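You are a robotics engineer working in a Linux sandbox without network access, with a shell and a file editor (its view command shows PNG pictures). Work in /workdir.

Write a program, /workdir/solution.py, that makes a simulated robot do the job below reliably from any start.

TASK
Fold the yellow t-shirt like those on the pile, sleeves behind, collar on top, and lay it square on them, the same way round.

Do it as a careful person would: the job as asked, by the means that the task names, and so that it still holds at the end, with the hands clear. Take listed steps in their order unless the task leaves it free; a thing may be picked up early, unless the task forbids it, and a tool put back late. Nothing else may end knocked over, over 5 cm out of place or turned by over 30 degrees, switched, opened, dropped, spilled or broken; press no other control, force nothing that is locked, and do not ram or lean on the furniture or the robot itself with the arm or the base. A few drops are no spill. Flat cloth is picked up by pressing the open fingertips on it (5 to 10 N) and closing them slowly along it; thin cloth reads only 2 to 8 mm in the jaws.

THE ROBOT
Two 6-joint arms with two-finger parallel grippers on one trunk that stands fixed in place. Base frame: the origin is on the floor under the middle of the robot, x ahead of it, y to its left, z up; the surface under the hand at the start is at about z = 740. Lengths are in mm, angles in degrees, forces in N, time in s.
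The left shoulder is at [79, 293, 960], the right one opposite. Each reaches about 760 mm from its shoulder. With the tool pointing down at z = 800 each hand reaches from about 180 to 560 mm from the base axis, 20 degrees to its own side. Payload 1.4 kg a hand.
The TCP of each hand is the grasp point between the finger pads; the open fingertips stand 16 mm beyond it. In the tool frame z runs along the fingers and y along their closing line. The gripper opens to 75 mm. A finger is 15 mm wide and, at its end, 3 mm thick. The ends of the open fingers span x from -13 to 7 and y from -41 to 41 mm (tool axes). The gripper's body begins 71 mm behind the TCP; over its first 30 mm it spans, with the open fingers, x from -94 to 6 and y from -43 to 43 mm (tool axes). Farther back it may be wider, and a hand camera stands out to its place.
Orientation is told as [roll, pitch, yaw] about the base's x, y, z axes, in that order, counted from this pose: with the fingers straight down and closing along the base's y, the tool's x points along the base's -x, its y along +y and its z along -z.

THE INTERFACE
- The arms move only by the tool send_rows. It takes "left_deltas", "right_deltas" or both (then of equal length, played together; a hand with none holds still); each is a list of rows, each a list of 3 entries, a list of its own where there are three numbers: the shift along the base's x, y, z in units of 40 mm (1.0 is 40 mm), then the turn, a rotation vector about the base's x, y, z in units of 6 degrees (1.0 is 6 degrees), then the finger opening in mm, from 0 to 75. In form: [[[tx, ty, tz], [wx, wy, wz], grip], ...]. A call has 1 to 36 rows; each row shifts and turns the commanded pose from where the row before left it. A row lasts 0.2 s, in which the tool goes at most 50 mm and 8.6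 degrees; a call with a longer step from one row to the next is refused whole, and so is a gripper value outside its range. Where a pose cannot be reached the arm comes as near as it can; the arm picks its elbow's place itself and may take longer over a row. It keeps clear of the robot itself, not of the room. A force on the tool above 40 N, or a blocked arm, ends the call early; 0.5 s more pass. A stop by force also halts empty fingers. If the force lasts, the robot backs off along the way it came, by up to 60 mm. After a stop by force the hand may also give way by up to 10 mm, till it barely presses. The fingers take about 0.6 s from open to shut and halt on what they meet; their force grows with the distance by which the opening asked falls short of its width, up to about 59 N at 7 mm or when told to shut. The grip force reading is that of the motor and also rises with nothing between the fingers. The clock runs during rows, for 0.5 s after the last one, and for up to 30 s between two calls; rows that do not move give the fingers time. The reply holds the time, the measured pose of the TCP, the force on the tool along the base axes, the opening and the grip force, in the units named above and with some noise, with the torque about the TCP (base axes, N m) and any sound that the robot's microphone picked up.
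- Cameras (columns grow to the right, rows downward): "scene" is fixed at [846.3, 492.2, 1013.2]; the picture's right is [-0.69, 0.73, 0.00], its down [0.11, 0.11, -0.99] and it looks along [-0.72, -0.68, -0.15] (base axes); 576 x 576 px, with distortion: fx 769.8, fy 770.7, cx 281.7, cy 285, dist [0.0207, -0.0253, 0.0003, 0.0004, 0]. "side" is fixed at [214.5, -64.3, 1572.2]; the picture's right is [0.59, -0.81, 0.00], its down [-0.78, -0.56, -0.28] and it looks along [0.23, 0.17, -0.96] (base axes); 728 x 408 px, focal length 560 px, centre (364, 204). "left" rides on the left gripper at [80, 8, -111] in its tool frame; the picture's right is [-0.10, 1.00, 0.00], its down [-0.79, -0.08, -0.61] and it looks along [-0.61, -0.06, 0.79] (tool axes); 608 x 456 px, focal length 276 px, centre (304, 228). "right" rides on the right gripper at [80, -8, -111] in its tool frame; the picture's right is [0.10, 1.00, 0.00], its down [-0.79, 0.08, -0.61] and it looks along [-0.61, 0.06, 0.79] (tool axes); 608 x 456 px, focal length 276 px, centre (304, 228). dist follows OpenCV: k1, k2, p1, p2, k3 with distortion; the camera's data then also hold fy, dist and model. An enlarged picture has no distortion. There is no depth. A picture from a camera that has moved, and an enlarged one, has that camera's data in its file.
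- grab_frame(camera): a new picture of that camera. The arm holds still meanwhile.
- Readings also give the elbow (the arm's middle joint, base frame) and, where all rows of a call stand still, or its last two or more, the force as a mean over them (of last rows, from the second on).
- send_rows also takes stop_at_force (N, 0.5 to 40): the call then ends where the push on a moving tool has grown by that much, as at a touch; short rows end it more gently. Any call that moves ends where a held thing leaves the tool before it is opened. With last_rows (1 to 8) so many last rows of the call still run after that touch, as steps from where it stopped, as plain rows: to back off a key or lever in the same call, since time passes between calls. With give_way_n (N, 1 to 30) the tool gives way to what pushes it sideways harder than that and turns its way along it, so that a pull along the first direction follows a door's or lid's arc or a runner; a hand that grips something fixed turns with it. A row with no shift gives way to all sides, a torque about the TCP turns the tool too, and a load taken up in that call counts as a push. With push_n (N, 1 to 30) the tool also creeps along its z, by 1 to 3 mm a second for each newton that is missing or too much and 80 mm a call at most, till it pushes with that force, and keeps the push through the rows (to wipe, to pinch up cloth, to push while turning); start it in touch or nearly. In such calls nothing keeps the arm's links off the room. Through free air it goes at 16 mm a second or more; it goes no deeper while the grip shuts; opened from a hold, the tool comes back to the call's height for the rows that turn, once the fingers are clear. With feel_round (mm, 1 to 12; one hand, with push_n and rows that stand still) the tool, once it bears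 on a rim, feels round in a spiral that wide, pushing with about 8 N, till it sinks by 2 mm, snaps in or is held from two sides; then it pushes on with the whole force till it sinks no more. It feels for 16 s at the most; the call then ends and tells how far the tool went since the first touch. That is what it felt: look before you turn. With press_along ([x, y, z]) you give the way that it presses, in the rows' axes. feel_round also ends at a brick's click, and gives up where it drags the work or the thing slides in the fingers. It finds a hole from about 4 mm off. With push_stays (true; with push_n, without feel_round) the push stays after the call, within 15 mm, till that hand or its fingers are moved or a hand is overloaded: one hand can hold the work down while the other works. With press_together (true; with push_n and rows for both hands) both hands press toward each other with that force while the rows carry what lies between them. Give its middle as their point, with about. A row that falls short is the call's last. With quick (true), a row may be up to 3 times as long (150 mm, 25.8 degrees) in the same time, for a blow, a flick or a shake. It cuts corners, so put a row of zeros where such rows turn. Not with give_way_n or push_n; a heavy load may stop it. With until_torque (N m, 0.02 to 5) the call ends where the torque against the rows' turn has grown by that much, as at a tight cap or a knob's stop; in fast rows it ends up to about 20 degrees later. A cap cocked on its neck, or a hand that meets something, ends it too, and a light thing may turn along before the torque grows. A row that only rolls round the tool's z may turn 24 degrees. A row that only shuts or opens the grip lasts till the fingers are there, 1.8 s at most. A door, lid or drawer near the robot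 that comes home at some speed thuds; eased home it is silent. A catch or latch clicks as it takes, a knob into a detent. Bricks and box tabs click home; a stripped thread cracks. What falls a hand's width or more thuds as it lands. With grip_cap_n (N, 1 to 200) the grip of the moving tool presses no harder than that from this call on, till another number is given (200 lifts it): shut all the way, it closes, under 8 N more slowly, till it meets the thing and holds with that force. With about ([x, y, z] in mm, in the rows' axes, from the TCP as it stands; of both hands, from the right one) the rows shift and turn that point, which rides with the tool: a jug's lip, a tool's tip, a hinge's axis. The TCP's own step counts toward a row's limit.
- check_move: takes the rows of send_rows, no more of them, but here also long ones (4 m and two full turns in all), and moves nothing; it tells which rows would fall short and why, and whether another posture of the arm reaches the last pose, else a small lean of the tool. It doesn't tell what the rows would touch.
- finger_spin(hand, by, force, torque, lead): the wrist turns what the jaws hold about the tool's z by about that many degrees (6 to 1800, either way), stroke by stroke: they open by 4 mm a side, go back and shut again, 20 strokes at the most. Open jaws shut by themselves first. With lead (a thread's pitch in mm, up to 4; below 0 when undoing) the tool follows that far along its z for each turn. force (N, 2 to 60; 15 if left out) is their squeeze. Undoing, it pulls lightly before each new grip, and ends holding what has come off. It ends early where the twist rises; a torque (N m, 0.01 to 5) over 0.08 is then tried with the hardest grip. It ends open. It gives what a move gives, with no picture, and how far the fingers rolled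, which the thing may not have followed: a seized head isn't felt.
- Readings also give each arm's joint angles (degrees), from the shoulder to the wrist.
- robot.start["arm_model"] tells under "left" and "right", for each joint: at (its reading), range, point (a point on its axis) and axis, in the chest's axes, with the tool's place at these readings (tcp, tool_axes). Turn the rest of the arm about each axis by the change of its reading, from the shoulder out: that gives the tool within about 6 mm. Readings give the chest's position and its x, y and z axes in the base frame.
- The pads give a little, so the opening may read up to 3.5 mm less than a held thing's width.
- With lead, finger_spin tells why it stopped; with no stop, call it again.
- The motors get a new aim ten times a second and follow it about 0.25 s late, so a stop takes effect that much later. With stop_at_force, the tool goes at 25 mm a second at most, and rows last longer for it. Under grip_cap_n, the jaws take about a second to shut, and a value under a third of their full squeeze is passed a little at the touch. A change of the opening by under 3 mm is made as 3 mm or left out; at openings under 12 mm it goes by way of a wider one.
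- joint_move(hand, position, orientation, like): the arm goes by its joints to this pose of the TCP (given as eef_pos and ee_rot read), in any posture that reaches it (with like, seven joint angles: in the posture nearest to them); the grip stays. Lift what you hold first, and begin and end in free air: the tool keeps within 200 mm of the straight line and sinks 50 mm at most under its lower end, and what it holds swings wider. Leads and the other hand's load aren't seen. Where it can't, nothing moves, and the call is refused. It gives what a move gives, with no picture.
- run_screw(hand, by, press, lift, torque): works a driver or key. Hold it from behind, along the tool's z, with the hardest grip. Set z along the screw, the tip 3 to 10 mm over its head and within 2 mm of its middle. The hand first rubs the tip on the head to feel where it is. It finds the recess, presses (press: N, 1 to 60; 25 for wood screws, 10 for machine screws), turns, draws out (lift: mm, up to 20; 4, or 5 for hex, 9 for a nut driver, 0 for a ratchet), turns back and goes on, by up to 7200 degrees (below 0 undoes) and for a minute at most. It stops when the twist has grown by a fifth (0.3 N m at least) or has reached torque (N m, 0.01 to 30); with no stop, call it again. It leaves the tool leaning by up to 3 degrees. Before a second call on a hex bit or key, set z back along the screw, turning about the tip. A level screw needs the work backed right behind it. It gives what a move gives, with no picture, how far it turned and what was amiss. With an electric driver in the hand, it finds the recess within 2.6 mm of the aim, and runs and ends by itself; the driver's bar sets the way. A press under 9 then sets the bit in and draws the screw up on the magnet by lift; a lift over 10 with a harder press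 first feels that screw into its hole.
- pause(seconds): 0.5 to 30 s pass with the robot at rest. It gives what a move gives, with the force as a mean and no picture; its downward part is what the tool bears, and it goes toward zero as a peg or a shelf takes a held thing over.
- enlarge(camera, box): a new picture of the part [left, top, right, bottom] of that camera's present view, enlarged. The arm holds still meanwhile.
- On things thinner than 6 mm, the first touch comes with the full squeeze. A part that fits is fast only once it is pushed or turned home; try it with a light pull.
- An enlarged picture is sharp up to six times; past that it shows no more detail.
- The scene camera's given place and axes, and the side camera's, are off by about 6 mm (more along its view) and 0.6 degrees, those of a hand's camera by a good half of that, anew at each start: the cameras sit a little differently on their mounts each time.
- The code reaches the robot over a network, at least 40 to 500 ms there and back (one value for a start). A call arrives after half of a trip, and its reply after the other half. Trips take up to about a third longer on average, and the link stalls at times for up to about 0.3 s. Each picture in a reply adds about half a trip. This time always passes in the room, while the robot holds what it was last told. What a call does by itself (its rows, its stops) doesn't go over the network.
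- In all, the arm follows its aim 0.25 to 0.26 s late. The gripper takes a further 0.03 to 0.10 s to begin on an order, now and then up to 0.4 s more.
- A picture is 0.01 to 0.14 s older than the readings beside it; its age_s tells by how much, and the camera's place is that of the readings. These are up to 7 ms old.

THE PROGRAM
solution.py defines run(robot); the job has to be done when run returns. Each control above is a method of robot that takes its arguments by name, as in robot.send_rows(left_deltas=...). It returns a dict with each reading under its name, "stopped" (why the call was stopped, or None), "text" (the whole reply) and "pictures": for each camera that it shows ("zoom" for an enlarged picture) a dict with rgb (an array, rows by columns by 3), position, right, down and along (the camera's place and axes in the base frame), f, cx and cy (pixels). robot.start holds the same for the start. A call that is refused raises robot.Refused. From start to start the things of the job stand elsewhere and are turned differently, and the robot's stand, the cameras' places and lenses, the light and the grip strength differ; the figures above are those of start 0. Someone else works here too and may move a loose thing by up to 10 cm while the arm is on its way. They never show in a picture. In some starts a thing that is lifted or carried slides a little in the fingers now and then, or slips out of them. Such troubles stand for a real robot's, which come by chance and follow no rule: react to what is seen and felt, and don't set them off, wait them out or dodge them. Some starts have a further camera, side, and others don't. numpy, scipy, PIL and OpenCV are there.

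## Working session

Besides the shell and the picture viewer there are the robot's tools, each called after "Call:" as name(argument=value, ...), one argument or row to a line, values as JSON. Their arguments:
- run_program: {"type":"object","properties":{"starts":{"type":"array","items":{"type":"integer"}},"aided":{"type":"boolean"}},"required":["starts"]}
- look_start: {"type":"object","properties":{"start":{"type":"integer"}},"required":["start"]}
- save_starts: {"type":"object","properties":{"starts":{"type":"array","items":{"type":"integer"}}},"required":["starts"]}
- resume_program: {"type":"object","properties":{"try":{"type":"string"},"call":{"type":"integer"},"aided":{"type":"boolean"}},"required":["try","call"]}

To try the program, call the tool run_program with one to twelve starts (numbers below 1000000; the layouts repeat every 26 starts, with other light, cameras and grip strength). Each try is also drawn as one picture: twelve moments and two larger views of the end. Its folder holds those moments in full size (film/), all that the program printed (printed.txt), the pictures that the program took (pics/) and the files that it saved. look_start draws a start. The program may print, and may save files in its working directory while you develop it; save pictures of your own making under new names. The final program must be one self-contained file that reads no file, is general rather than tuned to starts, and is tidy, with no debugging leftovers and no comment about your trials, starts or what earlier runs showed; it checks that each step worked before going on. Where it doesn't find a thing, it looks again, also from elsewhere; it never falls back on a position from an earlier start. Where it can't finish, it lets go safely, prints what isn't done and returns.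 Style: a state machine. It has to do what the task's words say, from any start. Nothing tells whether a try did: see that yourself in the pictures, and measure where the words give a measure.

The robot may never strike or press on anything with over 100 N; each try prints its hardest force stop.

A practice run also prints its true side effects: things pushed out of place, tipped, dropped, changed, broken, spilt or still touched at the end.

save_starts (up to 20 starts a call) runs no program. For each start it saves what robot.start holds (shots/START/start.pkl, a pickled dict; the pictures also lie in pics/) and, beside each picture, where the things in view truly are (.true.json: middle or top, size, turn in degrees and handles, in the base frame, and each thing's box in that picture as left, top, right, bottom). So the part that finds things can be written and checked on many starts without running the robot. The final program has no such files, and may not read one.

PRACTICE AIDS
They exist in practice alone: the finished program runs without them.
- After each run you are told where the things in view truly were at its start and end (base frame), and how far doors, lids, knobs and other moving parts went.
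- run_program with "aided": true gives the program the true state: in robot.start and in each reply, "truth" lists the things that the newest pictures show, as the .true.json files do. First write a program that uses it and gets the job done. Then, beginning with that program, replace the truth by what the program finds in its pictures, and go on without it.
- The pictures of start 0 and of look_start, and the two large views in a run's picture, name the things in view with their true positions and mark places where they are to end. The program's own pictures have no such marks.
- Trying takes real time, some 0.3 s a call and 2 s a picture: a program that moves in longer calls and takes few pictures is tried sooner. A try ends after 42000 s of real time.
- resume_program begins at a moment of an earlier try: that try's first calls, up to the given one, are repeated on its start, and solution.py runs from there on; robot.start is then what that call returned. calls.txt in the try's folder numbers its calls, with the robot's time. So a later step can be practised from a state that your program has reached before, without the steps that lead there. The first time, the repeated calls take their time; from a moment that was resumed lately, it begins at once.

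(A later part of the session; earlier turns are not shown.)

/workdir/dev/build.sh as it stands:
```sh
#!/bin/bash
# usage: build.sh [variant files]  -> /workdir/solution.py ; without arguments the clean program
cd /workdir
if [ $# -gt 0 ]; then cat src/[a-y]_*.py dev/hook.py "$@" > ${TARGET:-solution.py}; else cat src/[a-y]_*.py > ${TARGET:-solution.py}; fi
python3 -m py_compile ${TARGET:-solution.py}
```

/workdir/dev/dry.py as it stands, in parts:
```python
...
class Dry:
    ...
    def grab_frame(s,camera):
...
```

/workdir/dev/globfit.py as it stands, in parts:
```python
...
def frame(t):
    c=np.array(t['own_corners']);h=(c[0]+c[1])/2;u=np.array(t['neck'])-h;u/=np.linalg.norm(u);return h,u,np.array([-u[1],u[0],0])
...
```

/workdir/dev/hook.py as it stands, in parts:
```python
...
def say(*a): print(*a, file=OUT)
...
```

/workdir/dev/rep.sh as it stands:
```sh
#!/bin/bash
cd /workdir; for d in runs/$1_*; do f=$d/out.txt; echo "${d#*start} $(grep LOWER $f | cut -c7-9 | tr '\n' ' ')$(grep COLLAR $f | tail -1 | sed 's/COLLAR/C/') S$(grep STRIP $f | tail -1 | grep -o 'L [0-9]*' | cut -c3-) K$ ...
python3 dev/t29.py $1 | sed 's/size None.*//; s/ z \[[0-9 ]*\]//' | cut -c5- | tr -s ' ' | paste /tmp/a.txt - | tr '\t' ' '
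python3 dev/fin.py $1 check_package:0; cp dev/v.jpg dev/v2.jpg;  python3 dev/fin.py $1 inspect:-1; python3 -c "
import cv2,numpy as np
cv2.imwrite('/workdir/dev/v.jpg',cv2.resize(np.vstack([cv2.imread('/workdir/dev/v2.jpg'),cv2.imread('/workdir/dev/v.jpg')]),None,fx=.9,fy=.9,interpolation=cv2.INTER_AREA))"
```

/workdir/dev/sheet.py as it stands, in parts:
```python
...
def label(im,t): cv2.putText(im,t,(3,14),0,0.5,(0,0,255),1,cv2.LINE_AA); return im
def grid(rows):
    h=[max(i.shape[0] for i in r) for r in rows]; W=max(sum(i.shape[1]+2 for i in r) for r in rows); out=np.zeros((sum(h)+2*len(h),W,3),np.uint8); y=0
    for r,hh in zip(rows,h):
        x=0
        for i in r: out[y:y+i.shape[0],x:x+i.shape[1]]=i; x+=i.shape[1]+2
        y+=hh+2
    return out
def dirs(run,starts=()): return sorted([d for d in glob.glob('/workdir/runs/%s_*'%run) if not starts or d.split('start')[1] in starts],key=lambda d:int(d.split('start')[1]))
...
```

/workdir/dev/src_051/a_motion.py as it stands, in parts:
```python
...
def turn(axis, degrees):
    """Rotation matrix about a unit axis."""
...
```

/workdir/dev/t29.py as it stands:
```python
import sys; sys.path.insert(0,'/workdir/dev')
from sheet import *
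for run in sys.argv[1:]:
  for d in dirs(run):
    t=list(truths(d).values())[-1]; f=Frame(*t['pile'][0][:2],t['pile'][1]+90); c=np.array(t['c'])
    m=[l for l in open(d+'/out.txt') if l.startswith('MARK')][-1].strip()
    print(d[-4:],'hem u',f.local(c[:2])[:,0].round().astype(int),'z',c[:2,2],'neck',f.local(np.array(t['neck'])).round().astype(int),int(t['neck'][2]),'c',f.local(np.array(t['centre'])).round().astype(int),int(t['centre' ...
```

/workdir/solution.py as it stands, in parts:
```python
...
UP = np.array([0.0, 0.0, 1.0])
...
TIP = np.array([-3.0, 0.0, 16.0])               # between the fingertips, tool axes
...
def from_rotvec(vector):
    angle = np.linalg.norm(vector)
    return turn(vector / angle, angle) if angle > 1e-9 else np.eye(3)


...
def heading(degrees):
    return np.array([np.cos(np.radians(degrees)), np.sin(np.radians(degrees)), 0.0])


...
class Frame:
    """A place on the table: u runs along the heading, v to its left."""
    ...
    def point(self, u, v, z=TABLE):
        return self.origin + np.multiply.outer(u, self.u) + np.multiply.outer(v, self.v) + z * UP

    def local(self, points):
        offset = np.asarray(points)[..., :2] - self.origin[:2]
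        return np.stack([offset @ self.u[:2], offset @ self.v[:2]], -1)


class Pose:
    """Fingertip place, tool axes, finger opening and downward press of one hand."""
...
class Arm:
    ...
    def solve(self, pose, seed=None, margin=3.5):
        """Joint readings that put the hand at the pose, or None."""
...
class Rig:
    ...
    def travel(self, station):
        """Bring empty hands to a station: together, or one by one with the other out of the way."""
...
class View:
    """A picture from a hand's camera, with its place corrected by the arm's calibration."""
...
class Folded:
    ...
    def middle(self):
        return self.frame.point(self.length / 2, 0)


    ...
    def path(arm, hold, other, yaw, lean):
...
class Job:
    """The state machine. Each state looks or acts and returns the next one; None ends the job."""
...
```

```bash
cd /workdir && cp solution.py dev/solution_052.py && rm -rf dev/src_052 && cp -r src dev/src_052 && cat > dev/v10.py <<'E'

def edge_shots(job, label):
    rig, arm, s = job.rig, job.arm, job.rig.robot
    F = Frame(*job.pile.middle()[:2], job.pile.frame.angle); V = s.V[0]
    if 'pile' in s.truth: F = Frame(*job.pile.middle()[:2], s.truth['pile']['yaw'] + 90)
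    out = []
    for name, (u, v), yaws in (('near', (0, 95), (-90, 90)), ('far', (0, -95), (-90, 90)), ('collar', (112, 0), (0,)), ('fold', (-112, 0), (0,))):
        pose = None
        for back in (0, 40, 80):
          for tilt in (20, 10, 28, 0, -10, -20):
            for yaw in yaws:
              for z in (1040, 1010, 1080):
                right = heading(F.angle + yaw + 90) * np.sign(V.mount_axes[1, 0])
                along = -UP * np.cos(np.radians(tilt)) - heading(F.angle + yaw) * np.sin(np.radians(tilt)) * -np.sign(V.mount_place[0])
                C = np.array([right, np.cross(along, right), along]).T
                tool = C @ (from_rotvec(arm.errors[6:9]) @ V.mount_axes).T
                cam = F.point(u - back * (u == 0), v + back * (v == 0), z)
                p = Pose(cam - tool @ (V.mount_place - TIP), Rotation.from_matrix(tool).as_matrix(), 0)
                if pose is None and p.tip[2] > 885 and arm.solve(p, arm.zero, margin=6) is not None: pose = p
        if pose is None: say('EDGE none', name); continue
        try: rig.travel({arm: pose})
        except Trouble as e: say('EDGE', name, e); continue
        r = s.grab_frame(camera=arm.name); w = View(rig, arm, r['pictures'][arm.name])
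        out.append((name, w.place, w.axes, w.focal, w.centre, r.get('truth'), w.rgb))
    pickle.dump((F.origin, F.angle, out), open('edges_%s.pkl' % label, 'wb'))
_finish = Job.finish
def finish(job):
    edge_shots(job, 'end'); return _finish(job)
Job.finish = finish
E
dev/build.sh dev/v10.py && for n in 0 19 6 2; do python3 dev/dry.py $n; grep EDGE /tmp/dry/000_start$n/out.txt; python3 -c "
import pickle,numpy as np
o,a,L=pickle.load(open('/tmp/dry/000_start$n/edges_end.pkl','rb'))
print(o,a)
for l in L: print(l[0],l[1].round(),l[2].T.round(2).tolist())"; done
```

```text
The shirt lies folded on the pile.
dry 0 sim 260 s, real 10 s
EDGE none collar
[ 455.78665066 -315.19789773    0.        ] -8.972625732421875
near [ 473. -225. 1029.] [[0.98, -0.17, -0.02], [-0.16, -0.93, 0.34], [-0.08, -0.33, -0.94]]
far [ 440. -413. 1036.] [[0.99, -0.15, -0.02], [-0.13, -0.93, 0.34], [-0.07, -0.33, -0.94]]
fold [ 339. -298. 1046.] [[0.14, 0.99, -0.01], [0.88, -0.12, 0.45], [0.45, -0.07, -0.89]]
The shirt lies folded on the pile.
dry 19 sim 243 s, real 10 s
EDGE none far
EDGE none collar
EDGE none fold
[ 490.30711264 -580.45209932    0.        ] 15.945395469665527
near [ 467. -486. 1029.] [[-0.96, -0.29, 0.02], [-0.27, 0.9, 0.34], [-0.12, 0.32, -0.94]]
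The shirt lies folded on the pile.
dry 6 sim 238 s, real 9 s
EDGE none collar
[ 316.88504008 -291.36158094    0.        ] 10.983039982177132
near [ 301. -199. 1032.] [[0.98, 0.17, -0.02], [0.17, -0.93, 0.33], [0.04, -0.33, -0.94]]
far [ 335. -388. 1039.] [[0.98, 0.2, -0.02], [0.19, -0.92, 0.33], [0.05, -0.33, -0.94]]
fold [ 205. -314. 1038.] [[-0.21, 0.98, -0.01], [0.91, 0.2, 0.36], [0.35, 0.07, -0.93]]
The shirt lies folded on the pile.
dry 2 sim 271 s, real 11 s
EDGE none collar
EDGE none fold
[ 539.69363132 -358.91052077    0.        ] -3.1798324584960938
near [ 548. -268. 1036.] [[1.0, -0.07, -0.03], [-0.07, -0.98, 0.16], [-0.04, -0.16, -0.99]]
far [ 536. -451. 1045.] [[-1.0, 0.04, -0.02], [0.03, 0.94, 0.34], [0.03, 0.33, -0.94]]
```

```bash
cd /workdir && cat > dev/v10.py <<'E'

import itertools
def edge_shots(job, label):
    rig, arm, s = job.rig, job.arm, job.rig.robot
    F = Frame(*job.pile.middle()[:2], job.pile.frame.angle); V = s.V[0]
    out = []
    for name, (u, v) in (('near', (0, 95)), ('far', (0, -95)), ('collar', (112, 0)), ('fold', (-112, 0))):
        pose = None
        for back, tilt, yaw, z in itertools.product((0, 40, 80, 130), (20, 10, 28, 0, -10) if v else (0, 10, -10, 20, -20, 30), (-90, 90), (1040, 1000)):
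            right = heading(F.angle + yaw + 90) * np.sign(V.mount_axes[1, 0])
            t = np.radians(tilt if v else 0)
            along = -UP * np.cos(t) + heading(F.angle + yaw) * np.sin(t) * np.sign(V.mount_place[0])
            C = turn(F.v, 0 if v else -tilt) @ np.array([right, np.cross(along, right), along]).T
            tool = C @ (from_rotvec(arm.errors[6:9]) @ V.mount_axes).T
            cam = F.point(u - back, v, z)
            p = Pose(cam - tool @ (V.mount_place - TIP), Rotation.from_matrix(tool).as_matrix(), 0)
            if p.tip[2] > 880 and arm.solve(p, arm.zero, margin=6) is not None: pose = p; break
        if pose is None: say('EDGE none', name); continue
        try: rig.travel({arm: pose})
        except Trouble as e: say('EDGE', name, e); continue
        r = s.grab_frame(camera=arm.name); w = View(rig, arm, r['pictures'][arm.name])
        out.append((name, w.place, w.axes, w.focal, w.centre, r.get('truth'), w.rgb))
    pickle.dump((F.origin, F.angle, out), open('edges_%s.pkl' % label, 'wb'))
_finish = Job.finish
def finish(job):
    edge_shots(job, 'end'); return _finish(job)
Job.finish = finish
E
dev/build.sh dev/v10.py && for n in 0 19 6 2; do python3 dev/dry.py $n; grep EDGE /tmp/dry/000_start$n/out.txt; python3 -c "
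import pickle,numpy as np
o,a,L=pickle.load(open('/tmp/dry/000_start$n/edges_end.pkl','rb'))
print(o,a)
for l in L: print(l[0],l[1].round(),l[2].T.round(2).tolist())"; done
```

```text
The shirt lies folded on the pile.
dry 0 sim 263 s, real 10 s
[ 455.78665066 -315.19789773    0.        ] -8.972625732421875
near [ 473. -225. 1029.] [[0.98, -0.17, -0.02], [-0.16, -0.93, 0.34], [-0.08, -0.33, -0.94]]
far [ 440. -413. 1036.] [[0.99, -0.15, -0.02], [-0.13, -0.93, 0.34], [-0.07, -0.33, -0.94]]
collar [ 570. -331. 1035.] [[0.97, -0.16, 0.18], [-0.16, -0.99, -0.01], [0.18, -0.02, -0.98]]
fold [ 340. -297. 1039.] [[0.99, -0.15, 0.03], [-0.15, -0.99, 0.01], [0.02, -0.02, -1.0]]
The shirt lies folded on the pile.
dry 19 sim 245 s, real 10 s
EDGE none far
EDGE none fold
[ 490.30711264 -580.45209932    0.        ] 15.945395469665527
near [ 467. -486. 1029.] [[-0.96, -0.29, 0.02], [-0.27, 0.9, 0.34], [-0.12, 0.32, -0.94]]
collar [ 599. -553. 1038.] [[-0.83, -0.24, -0.51], [-0.27, 0.96, -0.01], [0.49, 0.12, -0.86]]
The shirt lies folded on the pile.
dry 6 sim 240 s, real 9 s
[ 316.88504008 -291.36158094    0.        ] 10.983039982177132
near [ 301. -199. 1032.] [[0.98, 0.17, -0.02], [0.17, -0.93, 0.33], [0.04, -0.33, -0.94]]
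far [ 335. -388. 1039.] [[0.98, 0.2, -0.02], [0.19, -0.92, 0.33], [0.05, -0.33, -0.94]]
collar [ 431. -268. 1038.] [[0.98, 0.18, -0.02], [0.18, -0.98, -0.01], [-0.03, 0.01, -1.0]]
fold [ 202. -311. 1037.] [[0.98, 0.2, 0.02], [0.2, -0.98, 0.02], [0.02, -0.02, -1.0]]
The shirt lies folded on the pile.
dry 2 sim 282 s, real 11 s
[ 539.69363132 -358.91052077    0.        ] -3.1798324584960938
near [ 548. -268. 1036.] [[1.0, -0.07, -0.03], [-0.07, -0.98, 0.16], [-0.04, -0.16, -0.99]]
far [ 536. -451. 1045.] [[-1.0, 0.04, -0.02], [0.03, 0.94, 0.34], [0.03, 0.33, -0.94]]
collar [ 573. -357. 1034.] [[-0.85, 0.05, -0.52], [0.06, 1.0, 0.0], [0.52, -0.03, -0.85]]
fold [ 427. -354. 1043.] [[1.0, -0.07, 0.01], [-0.07, -1.0, 0.0], [0.01, -0.0, -1.0]]
```

Call:
run_program(
  starts=[2950,2951,2952,2953,2954,2955,2956,2958,2959,2960,2961,2962],
  aided=true,
)

```text
start 2950: the program ran to its end; ended at 336 s after 247 calls; force stops 0; side effects: none; picture: runs/053_start2950/film.png
truly, at the start (base frame, mm): yellow t-shirt middle [498.0, -28.0, 742.0], its own corners (two of the hem, then the upper outer ends) [[225.0, -112.0, 742.0], [331.0, 203.0, 742.0], [687.0, 175.0, 743.0], [527.0, -304.0, 743.0]], the middle of its top edge [690.0, -92.0, 742.0], 100% lying open; folded yellow t-shirt middle [357.0, -497.0, 792.0], turned -101.0 degrees; folded yellow t-shirt middle [358.0, -511.0, 771.0], turned -100.0 degrees; folded yellow t-shirt middle [365.0, -505.0, 750.0], turned -102.0 degrees
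truly, at the end (base frame, mm): yellow t-shirt middle [349.0, -500.0, 814.0], its own corners (two of the hem, then the upper outer ends) [[442.0, -491.0, 812.0], [428.0, -556.0, 816.0], [370.0, -458.0, 811.0], [371.0, -557.0, 817.0]], the middle of its top edge [460.0, -514.0, 804.0], 27% lying open; folded yellow t-shirt middle [357.0, -497.0, 792.0], turned -101.0 degrees; folded yellow t-shirt middle [358.0, -511.0, 771.0], turned -100.0 degrees; folded yellow t-shirt middle [365.0, -505.0, 750.0], turned -102.0 degrees
The shirt lies folded on the pile.

start 2951: the program ran to its end; ended at 337 s after 267 calls; force stops 0; side effects: none; picture: runs/053_start2951/film.png
truly, at the start (base frame, mm): yellow t-shirt middle [487.0, 62.0, 742.0], its own corners (two of the hem, then the upper outer ends) [[233.0, -67.0, 742.0], [284.0, 262.0, 742.0], [639.0, 294.0, 743.0], [562.0, -205.0, 743.0]], the middle of its top edge [687.0, 31.0, 742.0], 100% lying open; folded yellow t-shirt middle [371.0, -384.0, 792.0], turned -90.0 degrees; folded yellow t-shirt middle [378.0, -390.0, 771.0], turned -88.0 degrees; folded yellow t-shirt middle [381.0, -385.0, 750.0], turned -91.0 degrees
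truly, at the end (base frame, mm): yellow t-shirt middle [365.0, -375.0, 815.0], its own corners (two of the hem, then the upper outer ends) [[449.0, -336.0, 812.0], [446.0, -448.0, 815.0], [372.0, -335.0, 811.0], [404.0, -418.0, 822.0]], the middle of its top edge [478.0, -370.0, 804.0], 27% lying open; folded yellow t-shirt middle [371.0, -384.0, 792.0], turned -89.0 degrees; folded yellow t-shirt middle [378.0, -390.0, 771.0], turned -88.0 degrees; folded yellow t-shirt middle [381.0, -385.0, 750.0], turned -91.0 degrees
The shirt lies folded on the pile.

start 2952: the program ran to its end; ended at 418 s after 274 calls; force stops 0; side effects: none; picture: runs/053_start2952/film.png
truly, at the start (base frame, mm): yellow t-shirt middle [513.0, 156.0, 742.0], its own corners (two of the hem, then the upper outer ends) [[299.0, -33.0, 742.0], [266.0, 298.0, 742.0], [602.0, 418.0, 743.0], [652.0, -84.0, 743.0]], the middle of its top edge [715.0, 176.0, 742.0], 100% lying open; folded yellow t-shirt middle [519.0, -360.0, 792.0], turned -97.0 degrees
truly, at the end (base frame, mm): yellow t-shirt middle [504.0, -359.0, 815.0], its own corners (two of the hem, then the upper outer ends) [[603.0, -331.0, 813.0], [584.0, -407.0, 812.0], [494.0, -322.0, 812.0], [505.0, -374.0, 811.0]], the middle of its top edge [607.0, -386.0, 810.0], 27% lying open; folded yellow t-shirt middle [518.0, -378.0, 792.0], turned -90.0 degrees; folded yellow t-shirt middle [522.0, -372.0, 771.0], turned -95.0 degrees; folded yellow t-shirt middle [528.0, -368.0, 750.0], turned -98.0 degrees
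The shirt lies folded on the pile.

start 2953: the program ran to its end; ended at 315 s after 273 calls; force stops 0; side effects: none; picture: runs/053_start2953/film.png
truly, at the start (base frame, mm): yellow t-shirt middle [441.0, -20.0, 742.0], its own corners (two of the hem, then the upper outer ends) [[193.0, -161.0, 742.0], [228.0, 170.0, 742.0], [581.0, 220.0, 743.0], [529.0, -282.0, 743.0]], the middle of its top edge [643.0, -41.0, 742.0], 100% lying open; folded yellow t-shirt middle [388.0, -470.0, 792.0], turned -91.0 degrees; folded yellow t-shirt middle [393.0, -477.0, 771.0], turned -90.0 degrees; folded yellow t-shirt middle [397.0, -472.0, 750.0], turned -92.0 degrees
truly, at the end (base frame, mm): yellow t-shirt middle [382.0, -466.0, 815.0], its own corners (two of the hem, then the upper outer ends) [[480.0, -437.0, 812.0], [469.0, -532.0, 818.0], [381.0, -465.0, 807.0], [394.0, -507.0, 813.0]], the middle of its top edge [489.0, -465.0, 809.0], 28% lying open; folded yellow t-shirt middle [388.0, -470.0, 792.0], turned -91.0 degrees; folded yellow t-shirt middle [393.0, -477.0, 771.0], turned -90.0 degrees; folded yellow t-shirt middle [397.0, -472.0, 750.0], turned -92.0 degrees
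The shirt lies folded on the pile.

start 2954: the program ran to its end; ended at 378 s after 266 calls; force stops 0; side effects: none; picture: runs/053_start2954/film.png
truly, at the start (base frame, mm): yellow t-shirt middle [520.0, 83.0, 742.0], its own corners (two of the hem, then the upper outer ends) [[281.0, -73.0, 742.0], [297.0, 260.0, 742.0], [646.0, 329.0, 743.0], [623.0, -175.0, 743.0]], the middle of its top edge [723.0, 73.0, 742.0], 100% lying open; folded yellow t-shirt middle [421.0, -392.0, 792.0], turned -121.0 degrees; folded yellow t-shirt middle [418.0, -396.0, 771.0], turned -120.0 degrees; folded yellow t-shirt middle [426.0, -394.0, 750.0], turned -122.0 degrees
truly, at the end (base frame, mm): yellow t-shirt middle [409.0, -387.0, 815.0], its own corners (two of the hem, then the upper outer ends) [[506.0, -405.0, 812.0], [466.0, -472.0, 812.0], [421.0, -369.0, 808.0], [409.0, -431.0, 814.0]], the middle of its top edge [510.0, -433.0, 806.0], 28% lying open; folded yellow t-shirt middle [421.0, -393.0, 792.0], turned -121.0 degrees; folded yellow t-shirt middle [418.0, -396.0, 771.0], turned -120.0 degrees; folded yellow t-shirt middle [426.0, -394.0, 750.0], turned -122.0 degrees
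The shirt lies folded on the pile.

start 2955: the program ran to its end; ended at 364 s after 319 calls; force stops 0; side effects: none; picture: runs/053_start2955/film.png
truly, at the start (base frame, mm): yellow t-shirt middle [503.0, 83.0, 742.0], its own corners (two of the hem, then the upper outer ends) [[287.0, -103.0, 742.0], [258.0, 229.0, 742.0], [596.0, 344.0, 743.0], [639.0, -159.0, 743.0]], the middle of its top edge [705.0, 100.0, 742.0], 100% lying open; folded yellow t-shirt middle [433.0, -355.0, 792.0], turned -112.0 degrees; folded yellow t-shirt middle [432.0, -362.0, 771.0], turned -111.0 degrees; folded yellow t-shirt middle [439.0, -357.0, 750.0], turned -114.0 degrees
truly, at the end (base frame, mm): yellow t-shirt middle [423.0, -343.0, 815.0], its own corners (two of the hem, then the upper outer ends) [[529.0, -334.0, 812.0], [487.0, -426.0, 811.0], [418.0, -359.0, 807.0], [437.0, -401.0, 816.0]], the middle of its top edge [524.0, -386.0, 806.0], 28% lying open; folded yellow t-shirt middle [433.0, -355.0, 792.0], turned -112.0 degrees; folded yellow t-shirt middle [432.0, -362.0, 771.0], turned -111.0 degrees; folded yellow t-shirt middle [439.0, -357.0, 750.0], turned -114.0 degrees
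Trouble in lay_on: the jaws do not hold all layers of the shirt
The shirt lies folded on the pile.

start 2956: the program ran to its end; ended at 296 s after 264 calls; force stops 0; side effects: none; picture: runs/053_start2956/film.png
truly, at the start (base frame, mm): yellow t-shirt middle [536.0, 105.0, 742.0], its own corners (two of the hem, then the upper outer ends) [[315.0, -75.0, 742.0], [295.0, 258.0, 742.0], [636.0, 364.0, 743.0], [666.0, -140.0, 743.0]], the middle of its top edge [739.0, 117.0, 742.0], 100% lying open; folded yellow t-shirt middle [435.0, -304.0, 792.0], turned -106.0 degrees; folded yellow t-shirt middle [435.0, -315.0, 771.0], turned -105.0 degrees; folded yellow t-shirt middle [442.0, -309.0, 750.0], turned -108.0 degrees
truly, at the end (base frame, mm): yellow t-shirt middle [418.0, -295.0, 815.0], its own corners (two of the hem, then the upper outer ends) [[526.0, -272.0, 812.0], [502.0, -346.0, 813.0], [441.0, -253.0, 811.0], [429.0, -354.0, 817.0]], the middle of its top edge [518.0, -323.0, 808.0], 27% lying open; folded yellow t-shirt middle [435.0, -304.0, 792.0], turned -106.0 degrees; folded yellow t-shirt middle [435.0, -315.0, 771.0], turned -105.0 degrees; folded yellow t-shirt middle [442.0, -309.0, 750.0], turned -108.0 degrees
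The shirt lies folded on the pile.

start 2958: the program ran to its end; ended at 330 s after 249 calls; force stops 0; side effects: none; picture: runs/053_start2958/film.png
truly, at the start (base frame, mm): yellow t-shirt middle [455.0, 21.0, 742.0], its own corners (two of the hem, then the upper outer ends) [[230.0, -153.0, 742.0], [218.0, 179.0, 742.0], [561.0, 277.0, 743.0], [579.0, -227.0, 743.0]], the middle of its top edge [658.0, 28.0, 742.0], 100% lying open; folded yellow t-shirt middle [406.0, -447.0, 792.0], turned -90.0 degrees; folded yellow t-shirt middle [412.0, -454.0, 771.0], turned -89.0 degrees; folded yellow t-shirt middle [415.0, -450.0, 750.0], turned -92.0 degrees
truly, at the end (base frame, mm): yellow t-shirt middle [392.0, -445.0, 817.0], its own corners (two of the hem, then the upper outer ends) [[484.0, -402.0, 812.0], [481.0, -484.0, 820.0], [383.0, -437.0, 807.0], [422.0, -475.0, 821.0]], the middle of its top edge [496.0, -451.0, 805.0], 27% lying open; folded yellow t-shirt middle [406.0, -447.0, 792.0], turned -90.0 degrees; folded yellow t-shirt middle [412.0, -454.0, 771.0], turned -89.0 degrees; folded yellow t-shirt middle [415.0, -450.0, 750.0], turned -92.0 degrees
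The shirt lies folded on the pile.

start 2959: the program ran to its end; ended at 305 s after 265 calls; force stops 0; side effects: none; picture: runs/053_start2959/film.png
truly, at the start (base frame, mm): yellow t-shirt middle [533.0, -136.0, 742.0], its own corners (two of the hem, then the upper outer ends) [[299.0, -299.0, 742.0], [305.0, 34.0, 742.0], [651.0, 114.0, 742.0], [644.0, -390.0, 743.0]], the middle of its top edge [736.0, -140.0, 742.0], 100% lying open; folded yellow t-shirt middle [405.0, -557.0, 792.0], turned -96.0 degrees; folded yellow t-shirt middle [408.0, -568.0, 771.0], turned -95.0 degrees; folded yellow t-shirt middle [414.0, -564.0, 750.0], turned -98.0 degrees
truly, at the end (base frame, mm): yellow t-shirt middle [388.0, -545.0, 814.0], its own corners (two of the hem, then the upper outer ends) [[478.0, -516.0, 812.0], [476.0, -594.0, 811.0], [392.0, -525.0, 807.0], [405.0, -564.0, 811.0]], the middle of its top edge [500.0, -544.0, 804.0], 28% lying open; folded yellow t-shirt middle [405.0, -558.0, 792.0], turned -95.0 degrees; folded yellow t-shirt middle [408.0, -568.0, 771.0], turned -95.0 degrees; folded yellow t-shirt middle [414.0, -564.0, 750.0], turned -98.0 degrees
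The shirt lies folded on the pile.

start 2960: the program ran to its end; ended at 318 s after 274 calls; force stops 0; side effects: none; picture: runs/053_start2960/film.png
truly, at the start (base frame, mm): yellow t-shirt middle [418.0, 43.0, 742.0], its own corners (two of the hem, then the upper outer ends) [[196.0, -136.0, 742.0], [178.0, 197.0, 742.0], [519.0, 302.0, 743.0], [547.0, -202.0, 743.0]], the middle of its top edge [621.0, 55.0, 742.0], 100% lying open; folded yellow t-shirt middle [481.0, -471.0, 792.0], turned -107.0 degrees; folded yellow t-shirt middle [482.0, -482.0, 771.0], turned -106.0 degrees; folded yellow t-shirt middle [488.0, -475.0, 750.0], turned -108.0 degrees
truly, at the end (base frame, mm): yellow t-shirt middle [470.0, -458.0, 815.0], its own corners (two of the hem, then the upper outer ends) [[572.0, -459.0, 812.0], [531.0, -536.0, 813.0], [482.0, -439.0, 810.0], [467.0, -479.0, 819.0]], the middle of its top edge [580.0, -488.0, 804.0], 30% lying open; folded yellow t-shirt middle [481.0, -473.0, 792.0], turned -106.0 degrees; folded yellow t-shirt middle [482.0, -482.0, 771.0], turned -106.0 degrees; folded yellow t-shirt middle [488.0, -475.0, 750.0], turned -108.0 degrees
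The shirt lies folded on the pile.

start 2961: the program ran to its end; ended at 387 s after 338 calls; force stops 0; side effects: none; picture: runs/053_start2961/film.png
truly, at the start (base frame, mm): yellow t-shirt middle [487.0, -98.0, 742.0], its own corners (two of the hem, then the upper outer ends) [[237.0, -235.0, 742.0], [277.0, 95.0, 742.0], [631.0, 139.0, 743.0], [571.0, -362.0, 743.0]], the middle of its top edge [688.0, -122.0, 742.0], 100% lying open; folded yellow t-shirt middle [507.0, -489.0, 792.0], turned -118.0 degrees; folded yellow t-shirt middle [504.0, -492.0, 771.0], turned -117.0 degrees; folded yellow t-shirt middle [512.0, -490.0, 750.0], turned -120.0 degrees
truly, at the end (base frame, mm): yellow t-shirt middle [487.0, -484.0, 817.0], its own corners (two of the hem, then the upper outer ends) [[591.0, -462.0, 813.0], [557.0, -530.0, 824.0], [492.0, -500.0, 807.0], [516.0, -510.0, 824.0]], the middle of its top edge [570.0, -544.0, 808.0], 30% lying open; folded yellow t-shirt middle [507.0, -489.0, 792.0], turned -118.0 degrees; folded yellow t-shirt middle [504.0, -492.0, 771.0], turned -117.0 degrees; folded yellow t-shirt middle [512.0, -490.0, 750.0], turned -120.0 degrees
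Trouble in lay_on: the jaws do not hold all layers of the shirt
The shirt lies folded on the pile.

start 2962: the program ran to its end; ended at 317 s after 264 calls; force stops 0; side effects: none; picture: runs/053_start2962/film.png
truly, at the start (base frame, mm): yellow t-shirt middle [505.0, 106.0, 742.0], its own corners (two of the hem, then the upper outer ends) [[291.0, -83.0, 742.0], [258.0, 248.0, 742.0], [594.0, 368.0, 743.0], [644.0, -134.0, 743.0]], the middle of its top edge [707.0, 126.0, 742.0], 100% lying open; folded yellow t-shirt middle [475.0, -348.0, 792.0], turned -101.0 degrees; folded yellow t-shirt middle [477.0, -363.0, 771.0], turned -100.0 degrees; folded yellow t-shirt middle [483.0, -356.0, 750.0], turned -102.0 degrees
truly, at the end (base frame, mm): yellow t-shirt middle [466.0, -334.0, 815.0], its own corners (two of the hem, then the upper outer ends) [[566.0, -318.0, 814.0], [543.0, -405.0, 808.0], [478.0, -306.0, 810.0], [481.0, -376.0, 814.0]], the middle of its top edge [570.0, -355.0, 804.0], 27% lying open; folded yellow t-shirt middle [475.0, -348.0, 792.0], turned -101.0 degrees; folded yellow t-shirt middle [477.0, -363.0, 771.0], turned -100.0 degrees; folded yellow t-shirt middle [483.0, -356.0, 750.0], turned -102.0 degrees
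The shirt lies folded on the pile.
```

```bash
cd /workdir && cp dev/solution_052.py solution.py && cat > dev/t34.py <<'E'
"""true extents of the laid shirt and of the pile's top shirt, from the boxes in pictures above the edges"""
import sys; sys.path.insert(0,'/workdir/dev')
from sheet import *
ims=[]; ALL=[]
for d in dirs(sys.argv[1],sys.argv[2:]):
    if not os.path.exists(d+'/edges_end.pkl'): continue
    o,a,L=pickle.load(open(d+'/edges_end.pkl','rb')); F=Frame(*o[:2],a); res={}
    for name,P,X,f,c,T,rgb in L:
        sh=[t for t in T if 'own_corners' in t][0]; pl=[t for t in T if 'folded' in t['name'] and t['centre'][2]>785]
        k,sg=dict(near=(1,1),far=(1,-1),collar=(0,1),fold=(0,-1))[name]
        def ext(box,z):
            l,t,r,b=box; px=np.array([(l,(t+b)/2),(r,(t+b)/2),((l+r)/2,t),((l+r)/2,b)])
            R=np.c_[(px-c)/f,np.ones(4)]@X.T; W=P+R*((z-P[2])/R[:,2:]); return (sg*F.local(W)[:,k]).max()
        res[name]=(ext(sh['box'],815) if 'box' in sh else np.nan, ext(pl[0]['box'],795) if pl and 'box' in pl[0] else np.nan)
        im=rgb[...,::-1].copy()
        for t in T:
            if 'box' in t: cv2.rectangle(im,tuple(t['box'][:2]),tuple(t['box'][2:]),(0,0,255) if 'own_corners' in t else (255,0,0) if t['centre'][2]>785 else (0,255,0),1)
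        ims.append(label(im,d[-4:]+name))
    r=np.array([res.get(n,(np.nan,np.nan)) for n in('fold','collar','far','near')]); ALL.append(r)
    print(d[-4:],'shirt',r[:,0],'pile',r[:,1],'over',r[:,0]-r[:,1],'size',np.array([r[:2,0].sum(),r[2:,0].sum()]),np.array([r[:2,1].sum(),r[2:,1].sum()]), 'true mid',F.local(np.array(pl[0]['centre'])) if pl else '')
r=np.nanmean(ALL,0); print('mean',r[:,0],r[:,1],r[:,0]-r[:,1],'sd',np.nanstd(np.array(ALL)[...,0]-np.array(ALL)[...,1],0))
cv2.imwrite('/workdir/dev/v.jpg',cv2.resize(grid([ims[k:k+4] for k in range(0,min(len(ims),12),4)]),None,fx=.75,fy=.75,interpolation=cv2.INTER_AREA),[cv2.IMWRITE_JPEG_QUALITY,88])
E
dev/rep.sh 053; cp dev/v.jpg dev/v2.jpg; python3 dev/t34.py 053; grep -h EDGE runs/053*/out.txt
```

```text
2950 206 222 C 27 8 195 52 S445 K 220 182 216 180 g7.3 O[-1 7 4 0]  hem u [82 81] neck [104 3] 804 c [-7 -4] 814 top 836 
2951 219 C 27 8 211 24 S444 K 220 192 215 190 g6.7 O[-3 8 1 15]  hem u [79 74] neck [107 12] 804 c [-6 9] 815 top 843 
2952 232 231 C 27 8 220 0 S446 K 221 200 219 198 g6.8 O[1 0 12 10]  hem u [85 66] neck [89 -8] 810 c [-14 19] 815 top 842 
2953 232 218 C 27 8 220 0 S438 K 213 192 210 190 g6.9 O[-5 4 7 17]  hem u [91 82] neck [101 7] 809 c [-6 4] 815 top 845 
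2954 225 C 27 8 212 16 S445 K 220 184 215 190 g7.7 O[1 0 1 11]  hem u [79 79] neck [97 12] 806 c [-13 -1] 815 top 842 
2955 218 C 27 8 211 24 S443 K 217 194 215 184 g3.6 7.6 O[-1 -0 2 20]  hem u [81 77] neck [96 5] 806 c [-14 7] 815 top 844 
2956 223 C 27 8 210 16 S441 K 218 182 212 182 g7.2 O[3 -6 2 18]  hem u [79 76] neck [85 5] 808 c [-19 4] 815 top 842 
2958 214 C 27 8 209 24 S440 K 221 190 215 188 g7.0 O[-1 -3 6 10]  hem u [78 75] neck [90 -4] 805 c [-14 2] 817 top 841 
2959 212 219 C 27 8 200 37 S440 K 219 204 216 198 g6.6 O[7 -3 4 18]  hem u [69 74] neck [93 22] 804 c [-18 11] 814 top 837 
2960 238 226 C 27 4 226 0 S439 K 215 200 209 198 g6.3 O[-3 2 5 21]  hem u [84 65] neck [99 13] 804 c [-15 11] 815 top 857 
2961 239 223 C 27 4 222 0 S429 K 197 188 206 184 g5.4 6.5 O[1 -3 23 23]  hem u [61 63] neck [ 81 -19] 808 c [-20 -5] 817 top 846 
2962 220 C 27 8 211 21 S443 K 213 194 216 196 g7.7 O[-1 -0 3 23]  hem u [84 78] neck [95 11] 804 c [-12 12] 815 top 841 
2950 shirt [   nan    nan    nan    nan] pile [   nan    nan    nan    nan] over [   nan    nan    nan    nan] size [   nan    nan] [   nan    nan] true mid [  -2.7   14.5]
2951 shirt [   nan    nan    nan    nan] pile [   nan    nan    nan    nan] over [   nan    nan    nan    nan] size [   nan    nan] [   nan    nan] true mid [   3.8    0.6]
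2952 shirt [   nan    nan    nan    nan] pile [   nan    nan    nan    nan] over [   nan    nan    nan    nan] size [   nan    nan] [   nan    nan] true mid [  12.5   -8.8]
2953 shirt [   nan    nan    nan    nan] pile [   nan    nan    nan    nan] over [   nan    nan    nan    nan] size [   nan    nan] [   nan    nan] true mid [   4.9    8.4]
2954 shirt [   nan    nan    nan    nan] pile [   nan    nan    nan    nan] over [   nan    nan    nan    nan] size [   nan    nan] [   nan    nan] true mid [  -9.9   -2.3]
2955 shirt [   nan    nan    nan    nan] pile [   nan    nan    nan    nan] over [   nan    nan    nan    nan] size [   nan    nan] [   nan    nan] true mid [  -3.0   -4.1]
2956 shirt [   nan    nan    nan    nan] pile [   nan    nan    nan    nan] over [   nan    nan    nan    nan] size [   nan    nan] [   nan    nan] true mid [   5.4    3.1]
2958 shirt [   nan    nan    nan    nan] pile [   nan    nan    nan    nan] over [   nan    nan    nan    nan] size [   nan    nan] [   nan    nan] true mid [ -11.9   -2.3]
2959 shirt [   nan    nan    nan    nan] pile [   nan    nan    nan    nan] over [   nan    nan    nan    nan] size [   nan    nan] [   nan    nan] true mid [  -8.5    2.5]
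2960 shirt [   nan    nan    nan    nan] pile [   nan    nan    nan    nan] over [   nan    nan    nan    nan] size [   nan    nan] [   nan    nan] true mid [   2.2   18.5]
2961 shirt [   nan    nan    nan    nan] pile [   nan    nan    nan    nan] over [   nan    nan    nan    nan] size [   nan    nan] [   nan    nan] true mid [  -0.2   11.1]
2962 shirt [   nan    nan    nan    nan] pile [   nan    nan    nan    nan] over [   nan    nan    nan    nan] size [   nan    nan] [   nan    nan] true mid [ -10.8   -5.0]
mean [   nan    nan    nan    nan] [   nan    nan    nan    nan] [   nan    nan    nan    nan] sd [   nan    nan    nan    nan]/workdir/dev/t34.py:21: RuntimeWarning: Mean of empty slice
  r=np.nanmean(ALL,0); print('mean',r[:,0],r[:,1],r[:,0]-r[:,1],'sd',np.nanstd(np.array(ALL)[...,0]-np.array(ALL)[...,1],0))
numpy/lib/_nanfunctions_impl.py:2015: RuntimeWarning: Degrees of freedom <= 0 for slice.
  var = nanvar(a, axis=axis, dtype=dtype, out=out, ddof=ddof,
```

View /workdir/dev/v.jpg

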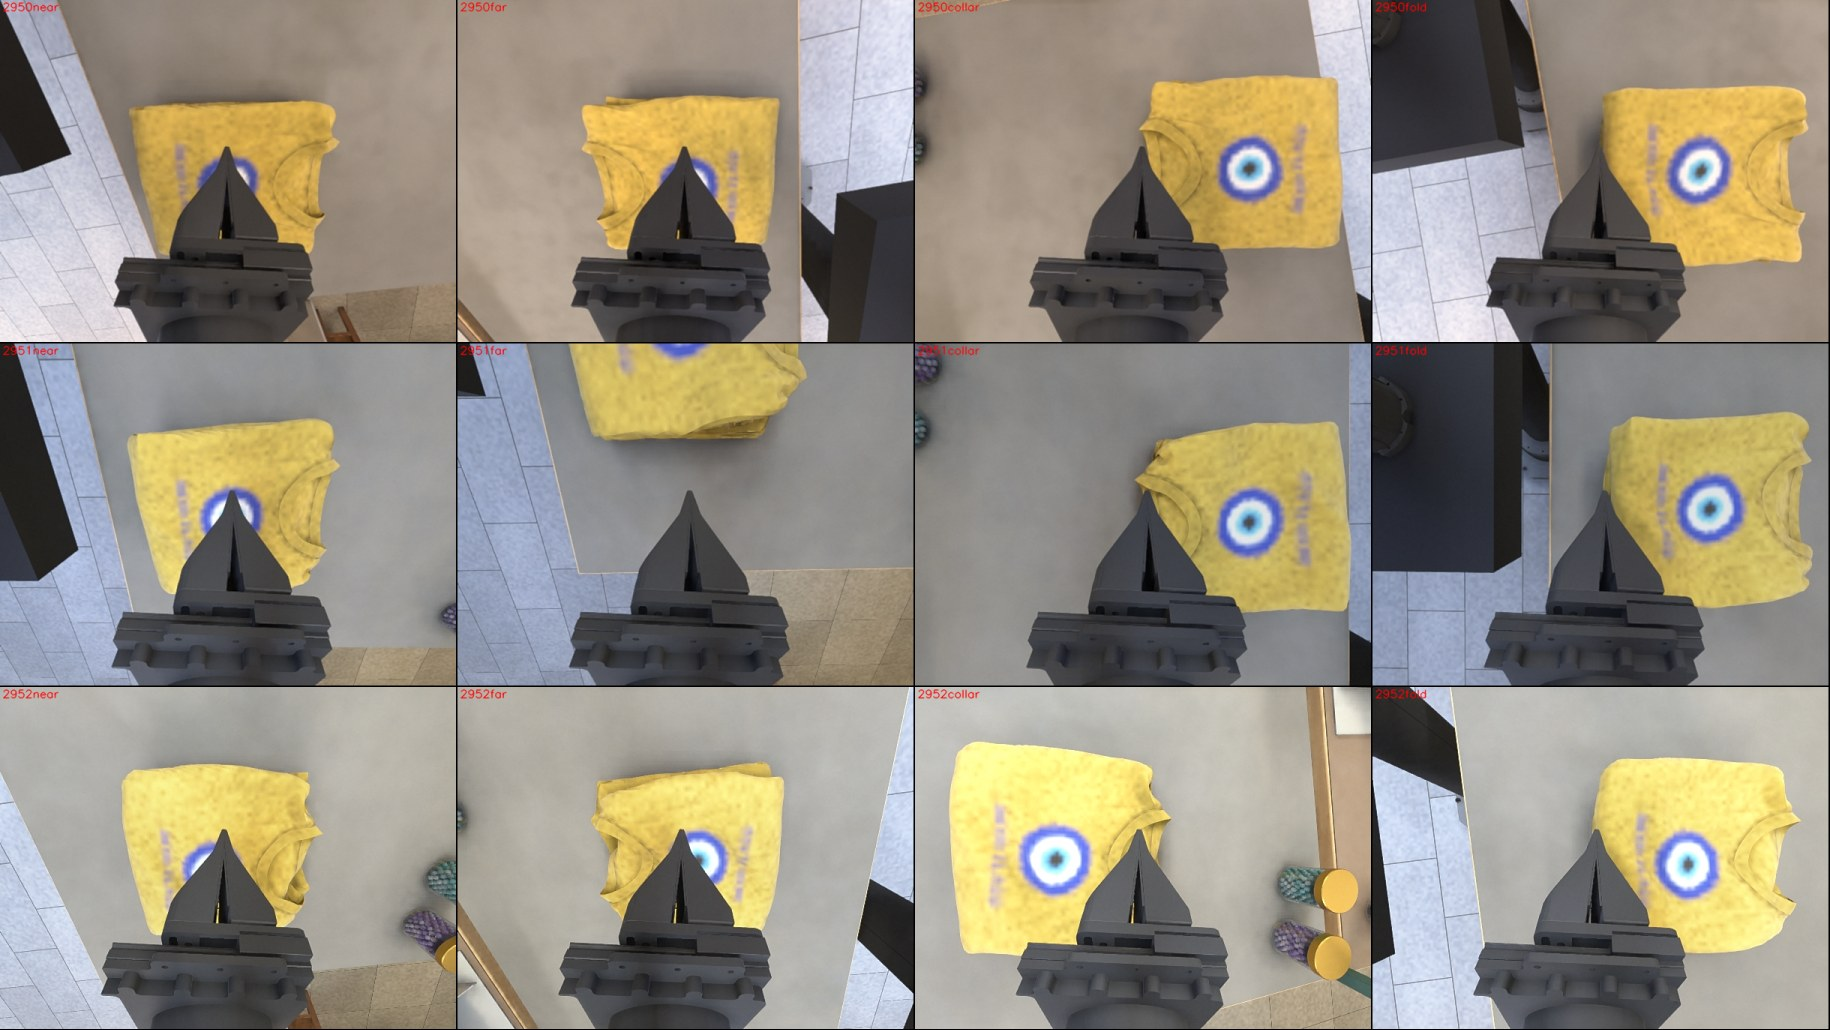

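View /workdir/dev/v2.jpg

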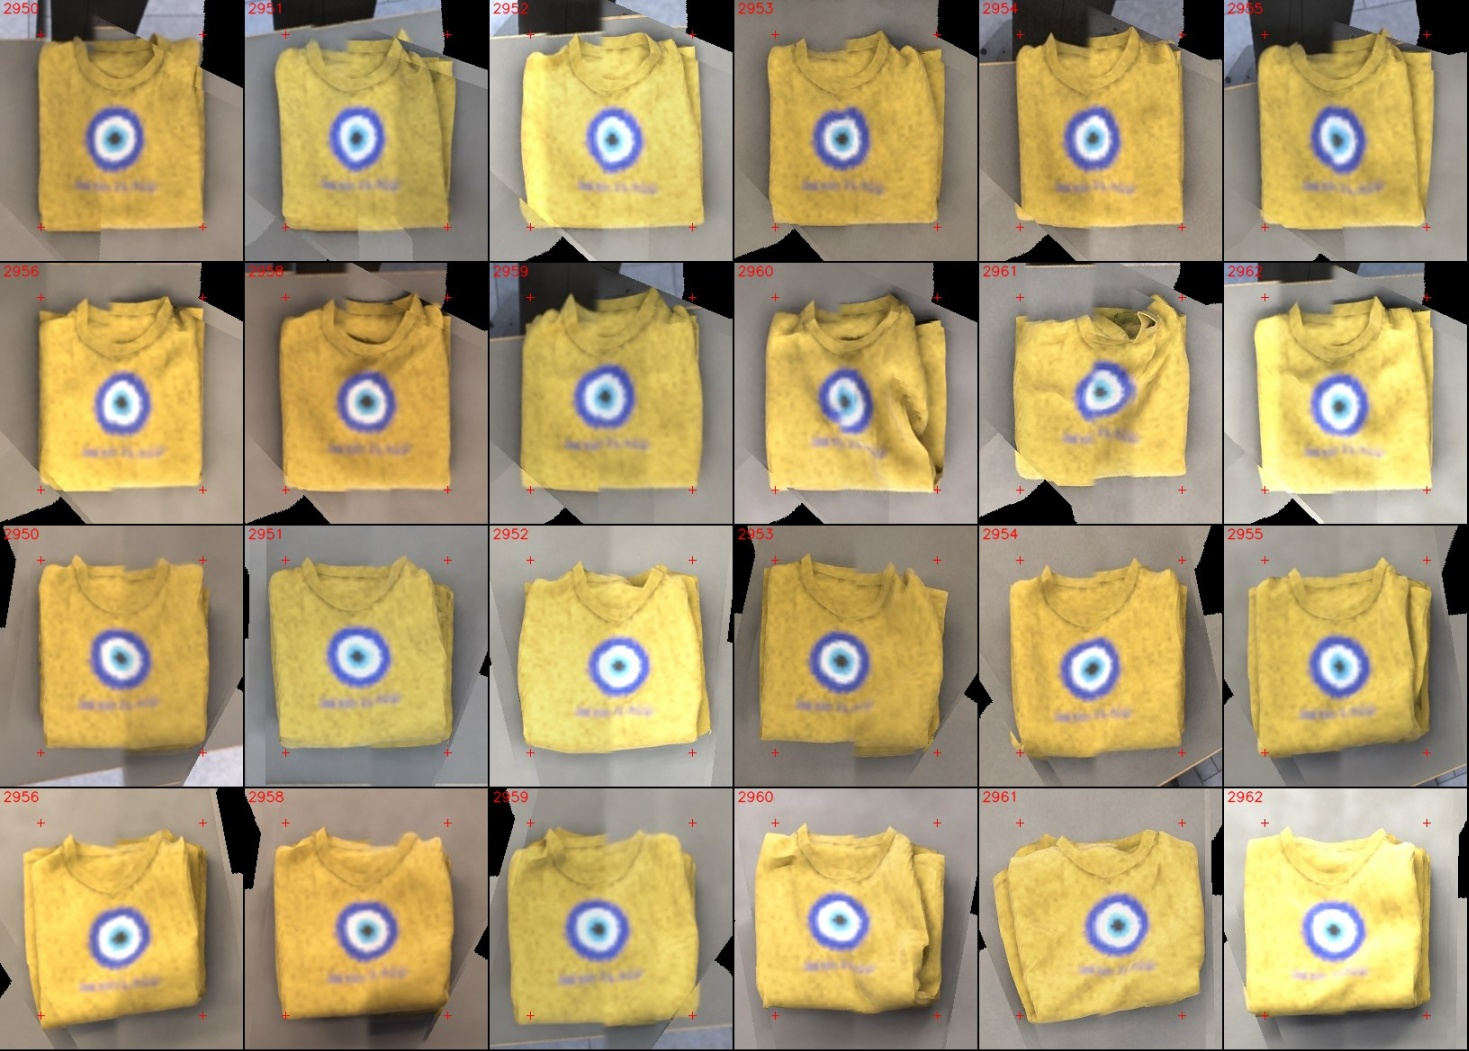

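```bash
cd /workdir && python3 -c "
import pickle
o,a,L=pickle.load(open('runs/053_start2961/edges_end.pkl','rb'))
for l in L: print(l[0],l[5])" | cut -c1-900; ls runs/053_start2961/pics | tail -5; cat dev/fin.py
```

```text
near [{'name': 'yellow t-shirt', 'centre': [487.0, -484.0, 817.0], 'corners': [[373.0, -542.0, 816.0], [534.0, -622.0, 799.0], [609.0, -409.0, 786.0], [438.0, -363.0, 816.0]], 'top_z': 846.0, 'own_corners': [[591.0, -462.0, 813.0], [557.0, -530.0, 824.0], [492.0, -500.0, 807.0], [516.0, -510.0, 824.0]], 'lies_open': 0.3, 'neck': [570.0, -544.0, 808.0]}, {'name': 'folded yellow t-shirt', 'centre': [507.0, -489.0, 792.0], 'size': [189.0, 229.0, 21.0], 'yaw': -118.0, 'tilt': 0, 'foot_top_z': [782.0, 802.0]}, {'name': 'folded yellow t-shirt', 'centre': [504.0, -492.0, 771.0], 'size': [189.0, 229.0, 21.0], 'yaw': -117.0, 'tilt': 0, 'foot_top_z': [758.0, 783.0]}, {'name': 'folded yellow t-shirt', 'centre': [512.0, -490.0, 750.0], 'size': [189.0, 229.0, 21.0], 'yaw': -120.0, 'tilt': 0, 'foot_top_z': [738.0, 762.0]}, {'name': 'sealed bead pot', 'centre': [810.0, -660.0, 779.0], 'size': [62.0, 62
far [{'name': 'yellow t-shirt', 'centre': [487.0, -484.0, 817.0], 'corners': [[373.0, -542.0, 816.0], [534.0, -622.0, 799.0], [609.0, -409.0, 786.0], [438.0, -363.0, 816.0]], 'top_z': 846.0, 'own_corners': [[591.0, -462.0, 813.0], [557.0, -530.0, 824.0], [492.0, -500.0, 807.0], [516.0, -510.0, 824.0]], 'lies_open': 0.3, 'neck': [570.0, -544.0, 808.0]}, {'name': 'folded yellow t-shirt', 'centre': [507.0, -489.0, 792.0], 'size': [189.0, 229.0, 21.0], 'yaw': -118.0, 'tilt': 0, 'foot_top_z': [782.0, 802.0]}, {'name': 'folded yellow t-shirt', 'centre': [504.0, -492.0, 771.0], 'size': [189.0, 229.0, 21.0], 'yaw': -117.0, 'tilt': 0, 'foot_top_z': [758.0, 783.0]}, {'name':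 'folded yellow t-shirt', 'centre': [512.0, -490.0, 750.0], 'size': [189.0, 229.0, 21.0], 'yaw': -120.0, 'tilt': 0, 'foot_top_z': [738.0, 762.0]}, {'name': 'sealed bead pot', 'centre': [810.0, -660.0, 779.0], 'size': [62.0, 62.
collar [{'name': 'yellow t-shirt', 'centre': [487.0, -484.0, 817.0], 'corners': [[373.0, -542.0, 816.0], [534.0, -622.0, 799.0], [609.0, -409.0, 786.0], [438.0, -363.0, 816.0]], 'top_z': 846.0, 'own_corners': [[591.0, -462.0, 813.0], [557.0, -530.0, 824.0], [492.0, -500.0, 807.0], [516.0, -510.0, 824.0]], 'lies_open': 0.3, 'neck': [570.0, -544.0, 808.0]}, {'name': 'folded yellow t-shirt', 'centre': [507.0, -489.0, 792.0], 'size': [189.0, 229.0, 21.0], 'yaw': -118.0, 'tilt': 0, 'foot_top_z': [782.0, 802.0]}, {'name': 'folded yellow t-shirt', 'centre': [504.0, -492.0, 771.0], 'size': [189.0, 229.0, 21.0], 'yaw': -117.0, 'tilt': 0, 'foot_top_z': [758.0, 783.0]}, {'name': 'folded yellow t-shirt', 'centre': [512.0, -490.0, 750.0], 'size': [189.0, 229.0, 21.0], 'yaw': -120.0, 'tilt': 0, 'foot_top_z': [738.0, 762.0]}, {'name': 'sealed bead pot', 'centre': [810.0, -660.0, 779.0], 'size': [62.0, 
fold [{'name': 'yellow t-shirt', 'centre': [487.0, -484.0, 817.0], 'corners': [[373.0, -542.0, 816.0], [534.0, -622.0, 799.0], [609.0, -409.0, 786.0], [438.0, -363.0, 816.0]], 'top_z': 846.0, 'own_corners': [[591.0, -462.0, 813.0], [557.0, -530.0, 824.0], [492.0, -500.0, 807.0], [516.0, -510.0, 824.0]], 'lies_open': 0.3, 'neck': [570.0, -544.0, 808.0]}, {'name': 'folded yellow t-shirt', 'centre': [507.0, -489.0, 792.0], 'size': [189.0, 229.0, 21.0], 'yaw': -118.0, 'tilt': 0, 'foot_top_z': [782.0, 802.0]}, {'name': 'folded yellow t-shirt', 'centre': [504.0, -492.0, 771.0], 'size': [189.0, 229.0, 21.0], 'yaw': -117.0, 'tilt': 0, 'foot_top_z': [758.0, 783.0]}, {'name':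 'folded yellow t-shirt', 'centre': [512.0, -490.0, 750.0], 'size': [189.0, 229.0, 21.0], 'yaw': -120.0, 'tilt': 0, 'foot_top_z': [738.0, 762.0]}]
365_right.png
372_right.json
372_right.png
375_right.json
375_right.png
"""fin.py RUN kind:i [starts] : left half from the view over the left edge, right half likewise"""
import sys; sys.path.insert(0,'/workdir/dev')
from sheet import *
kind,i=sys.argv[2].split(':'); ims=[]
for d in dirs(sys.argv[1],sys.argv[3:]):
    L=looks(d,kind)
    if not L: continue
    p=L[int(i)]; rig,V=load_views(p)
    l=[l for l in open(d+'/out.txt') if l.startswith('PILE' if kind=='inspect' else 'PACKAGE')][-1 if kind=='inspect' else int(i)]; x=[float(w) for w in re.findall(r'-?\d+\.?\d*',l)]
    z=x[-1]+27 if kind=='inspect' else 766; f=Frame(*x[:3]); us=np.arange(145,-145,-1.); vs=np.arange(135,-135,-1.)
    P=f.point(*np.meshgrid(us,vs,indexing='ij'),z); im=tot=0
    for v in V:
        px=v.project(P); w=(sample(v.clear,px)>.99)*np.exp(-np.abs(f.local(v.place)[1]-vs)[None]/4-abs(f.local(v.place)[0])/8)
        im=im+w[...,None]*sample(v.rgb,px); tot=tot+w
    im=np.ascontiguousarray((im/np.maximum(tot,1e-200)[...,None]).astype(np.uint8)[...,::-1])
    for (a,b) in ((45,38),(225,38),(45,252),(225,252)): cv2.drawMarker(im,(a,b),(0,0,255),0,8)
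    ims.append(label(im,d.split('start')[1]))
cv2.imwrite('/workdir/dev/v.jpg',grid([ims[k:k+6] for k in range(0,len(ims),6)]),[cv2.IMWRITE_JPEG_QUALITY,88])
```

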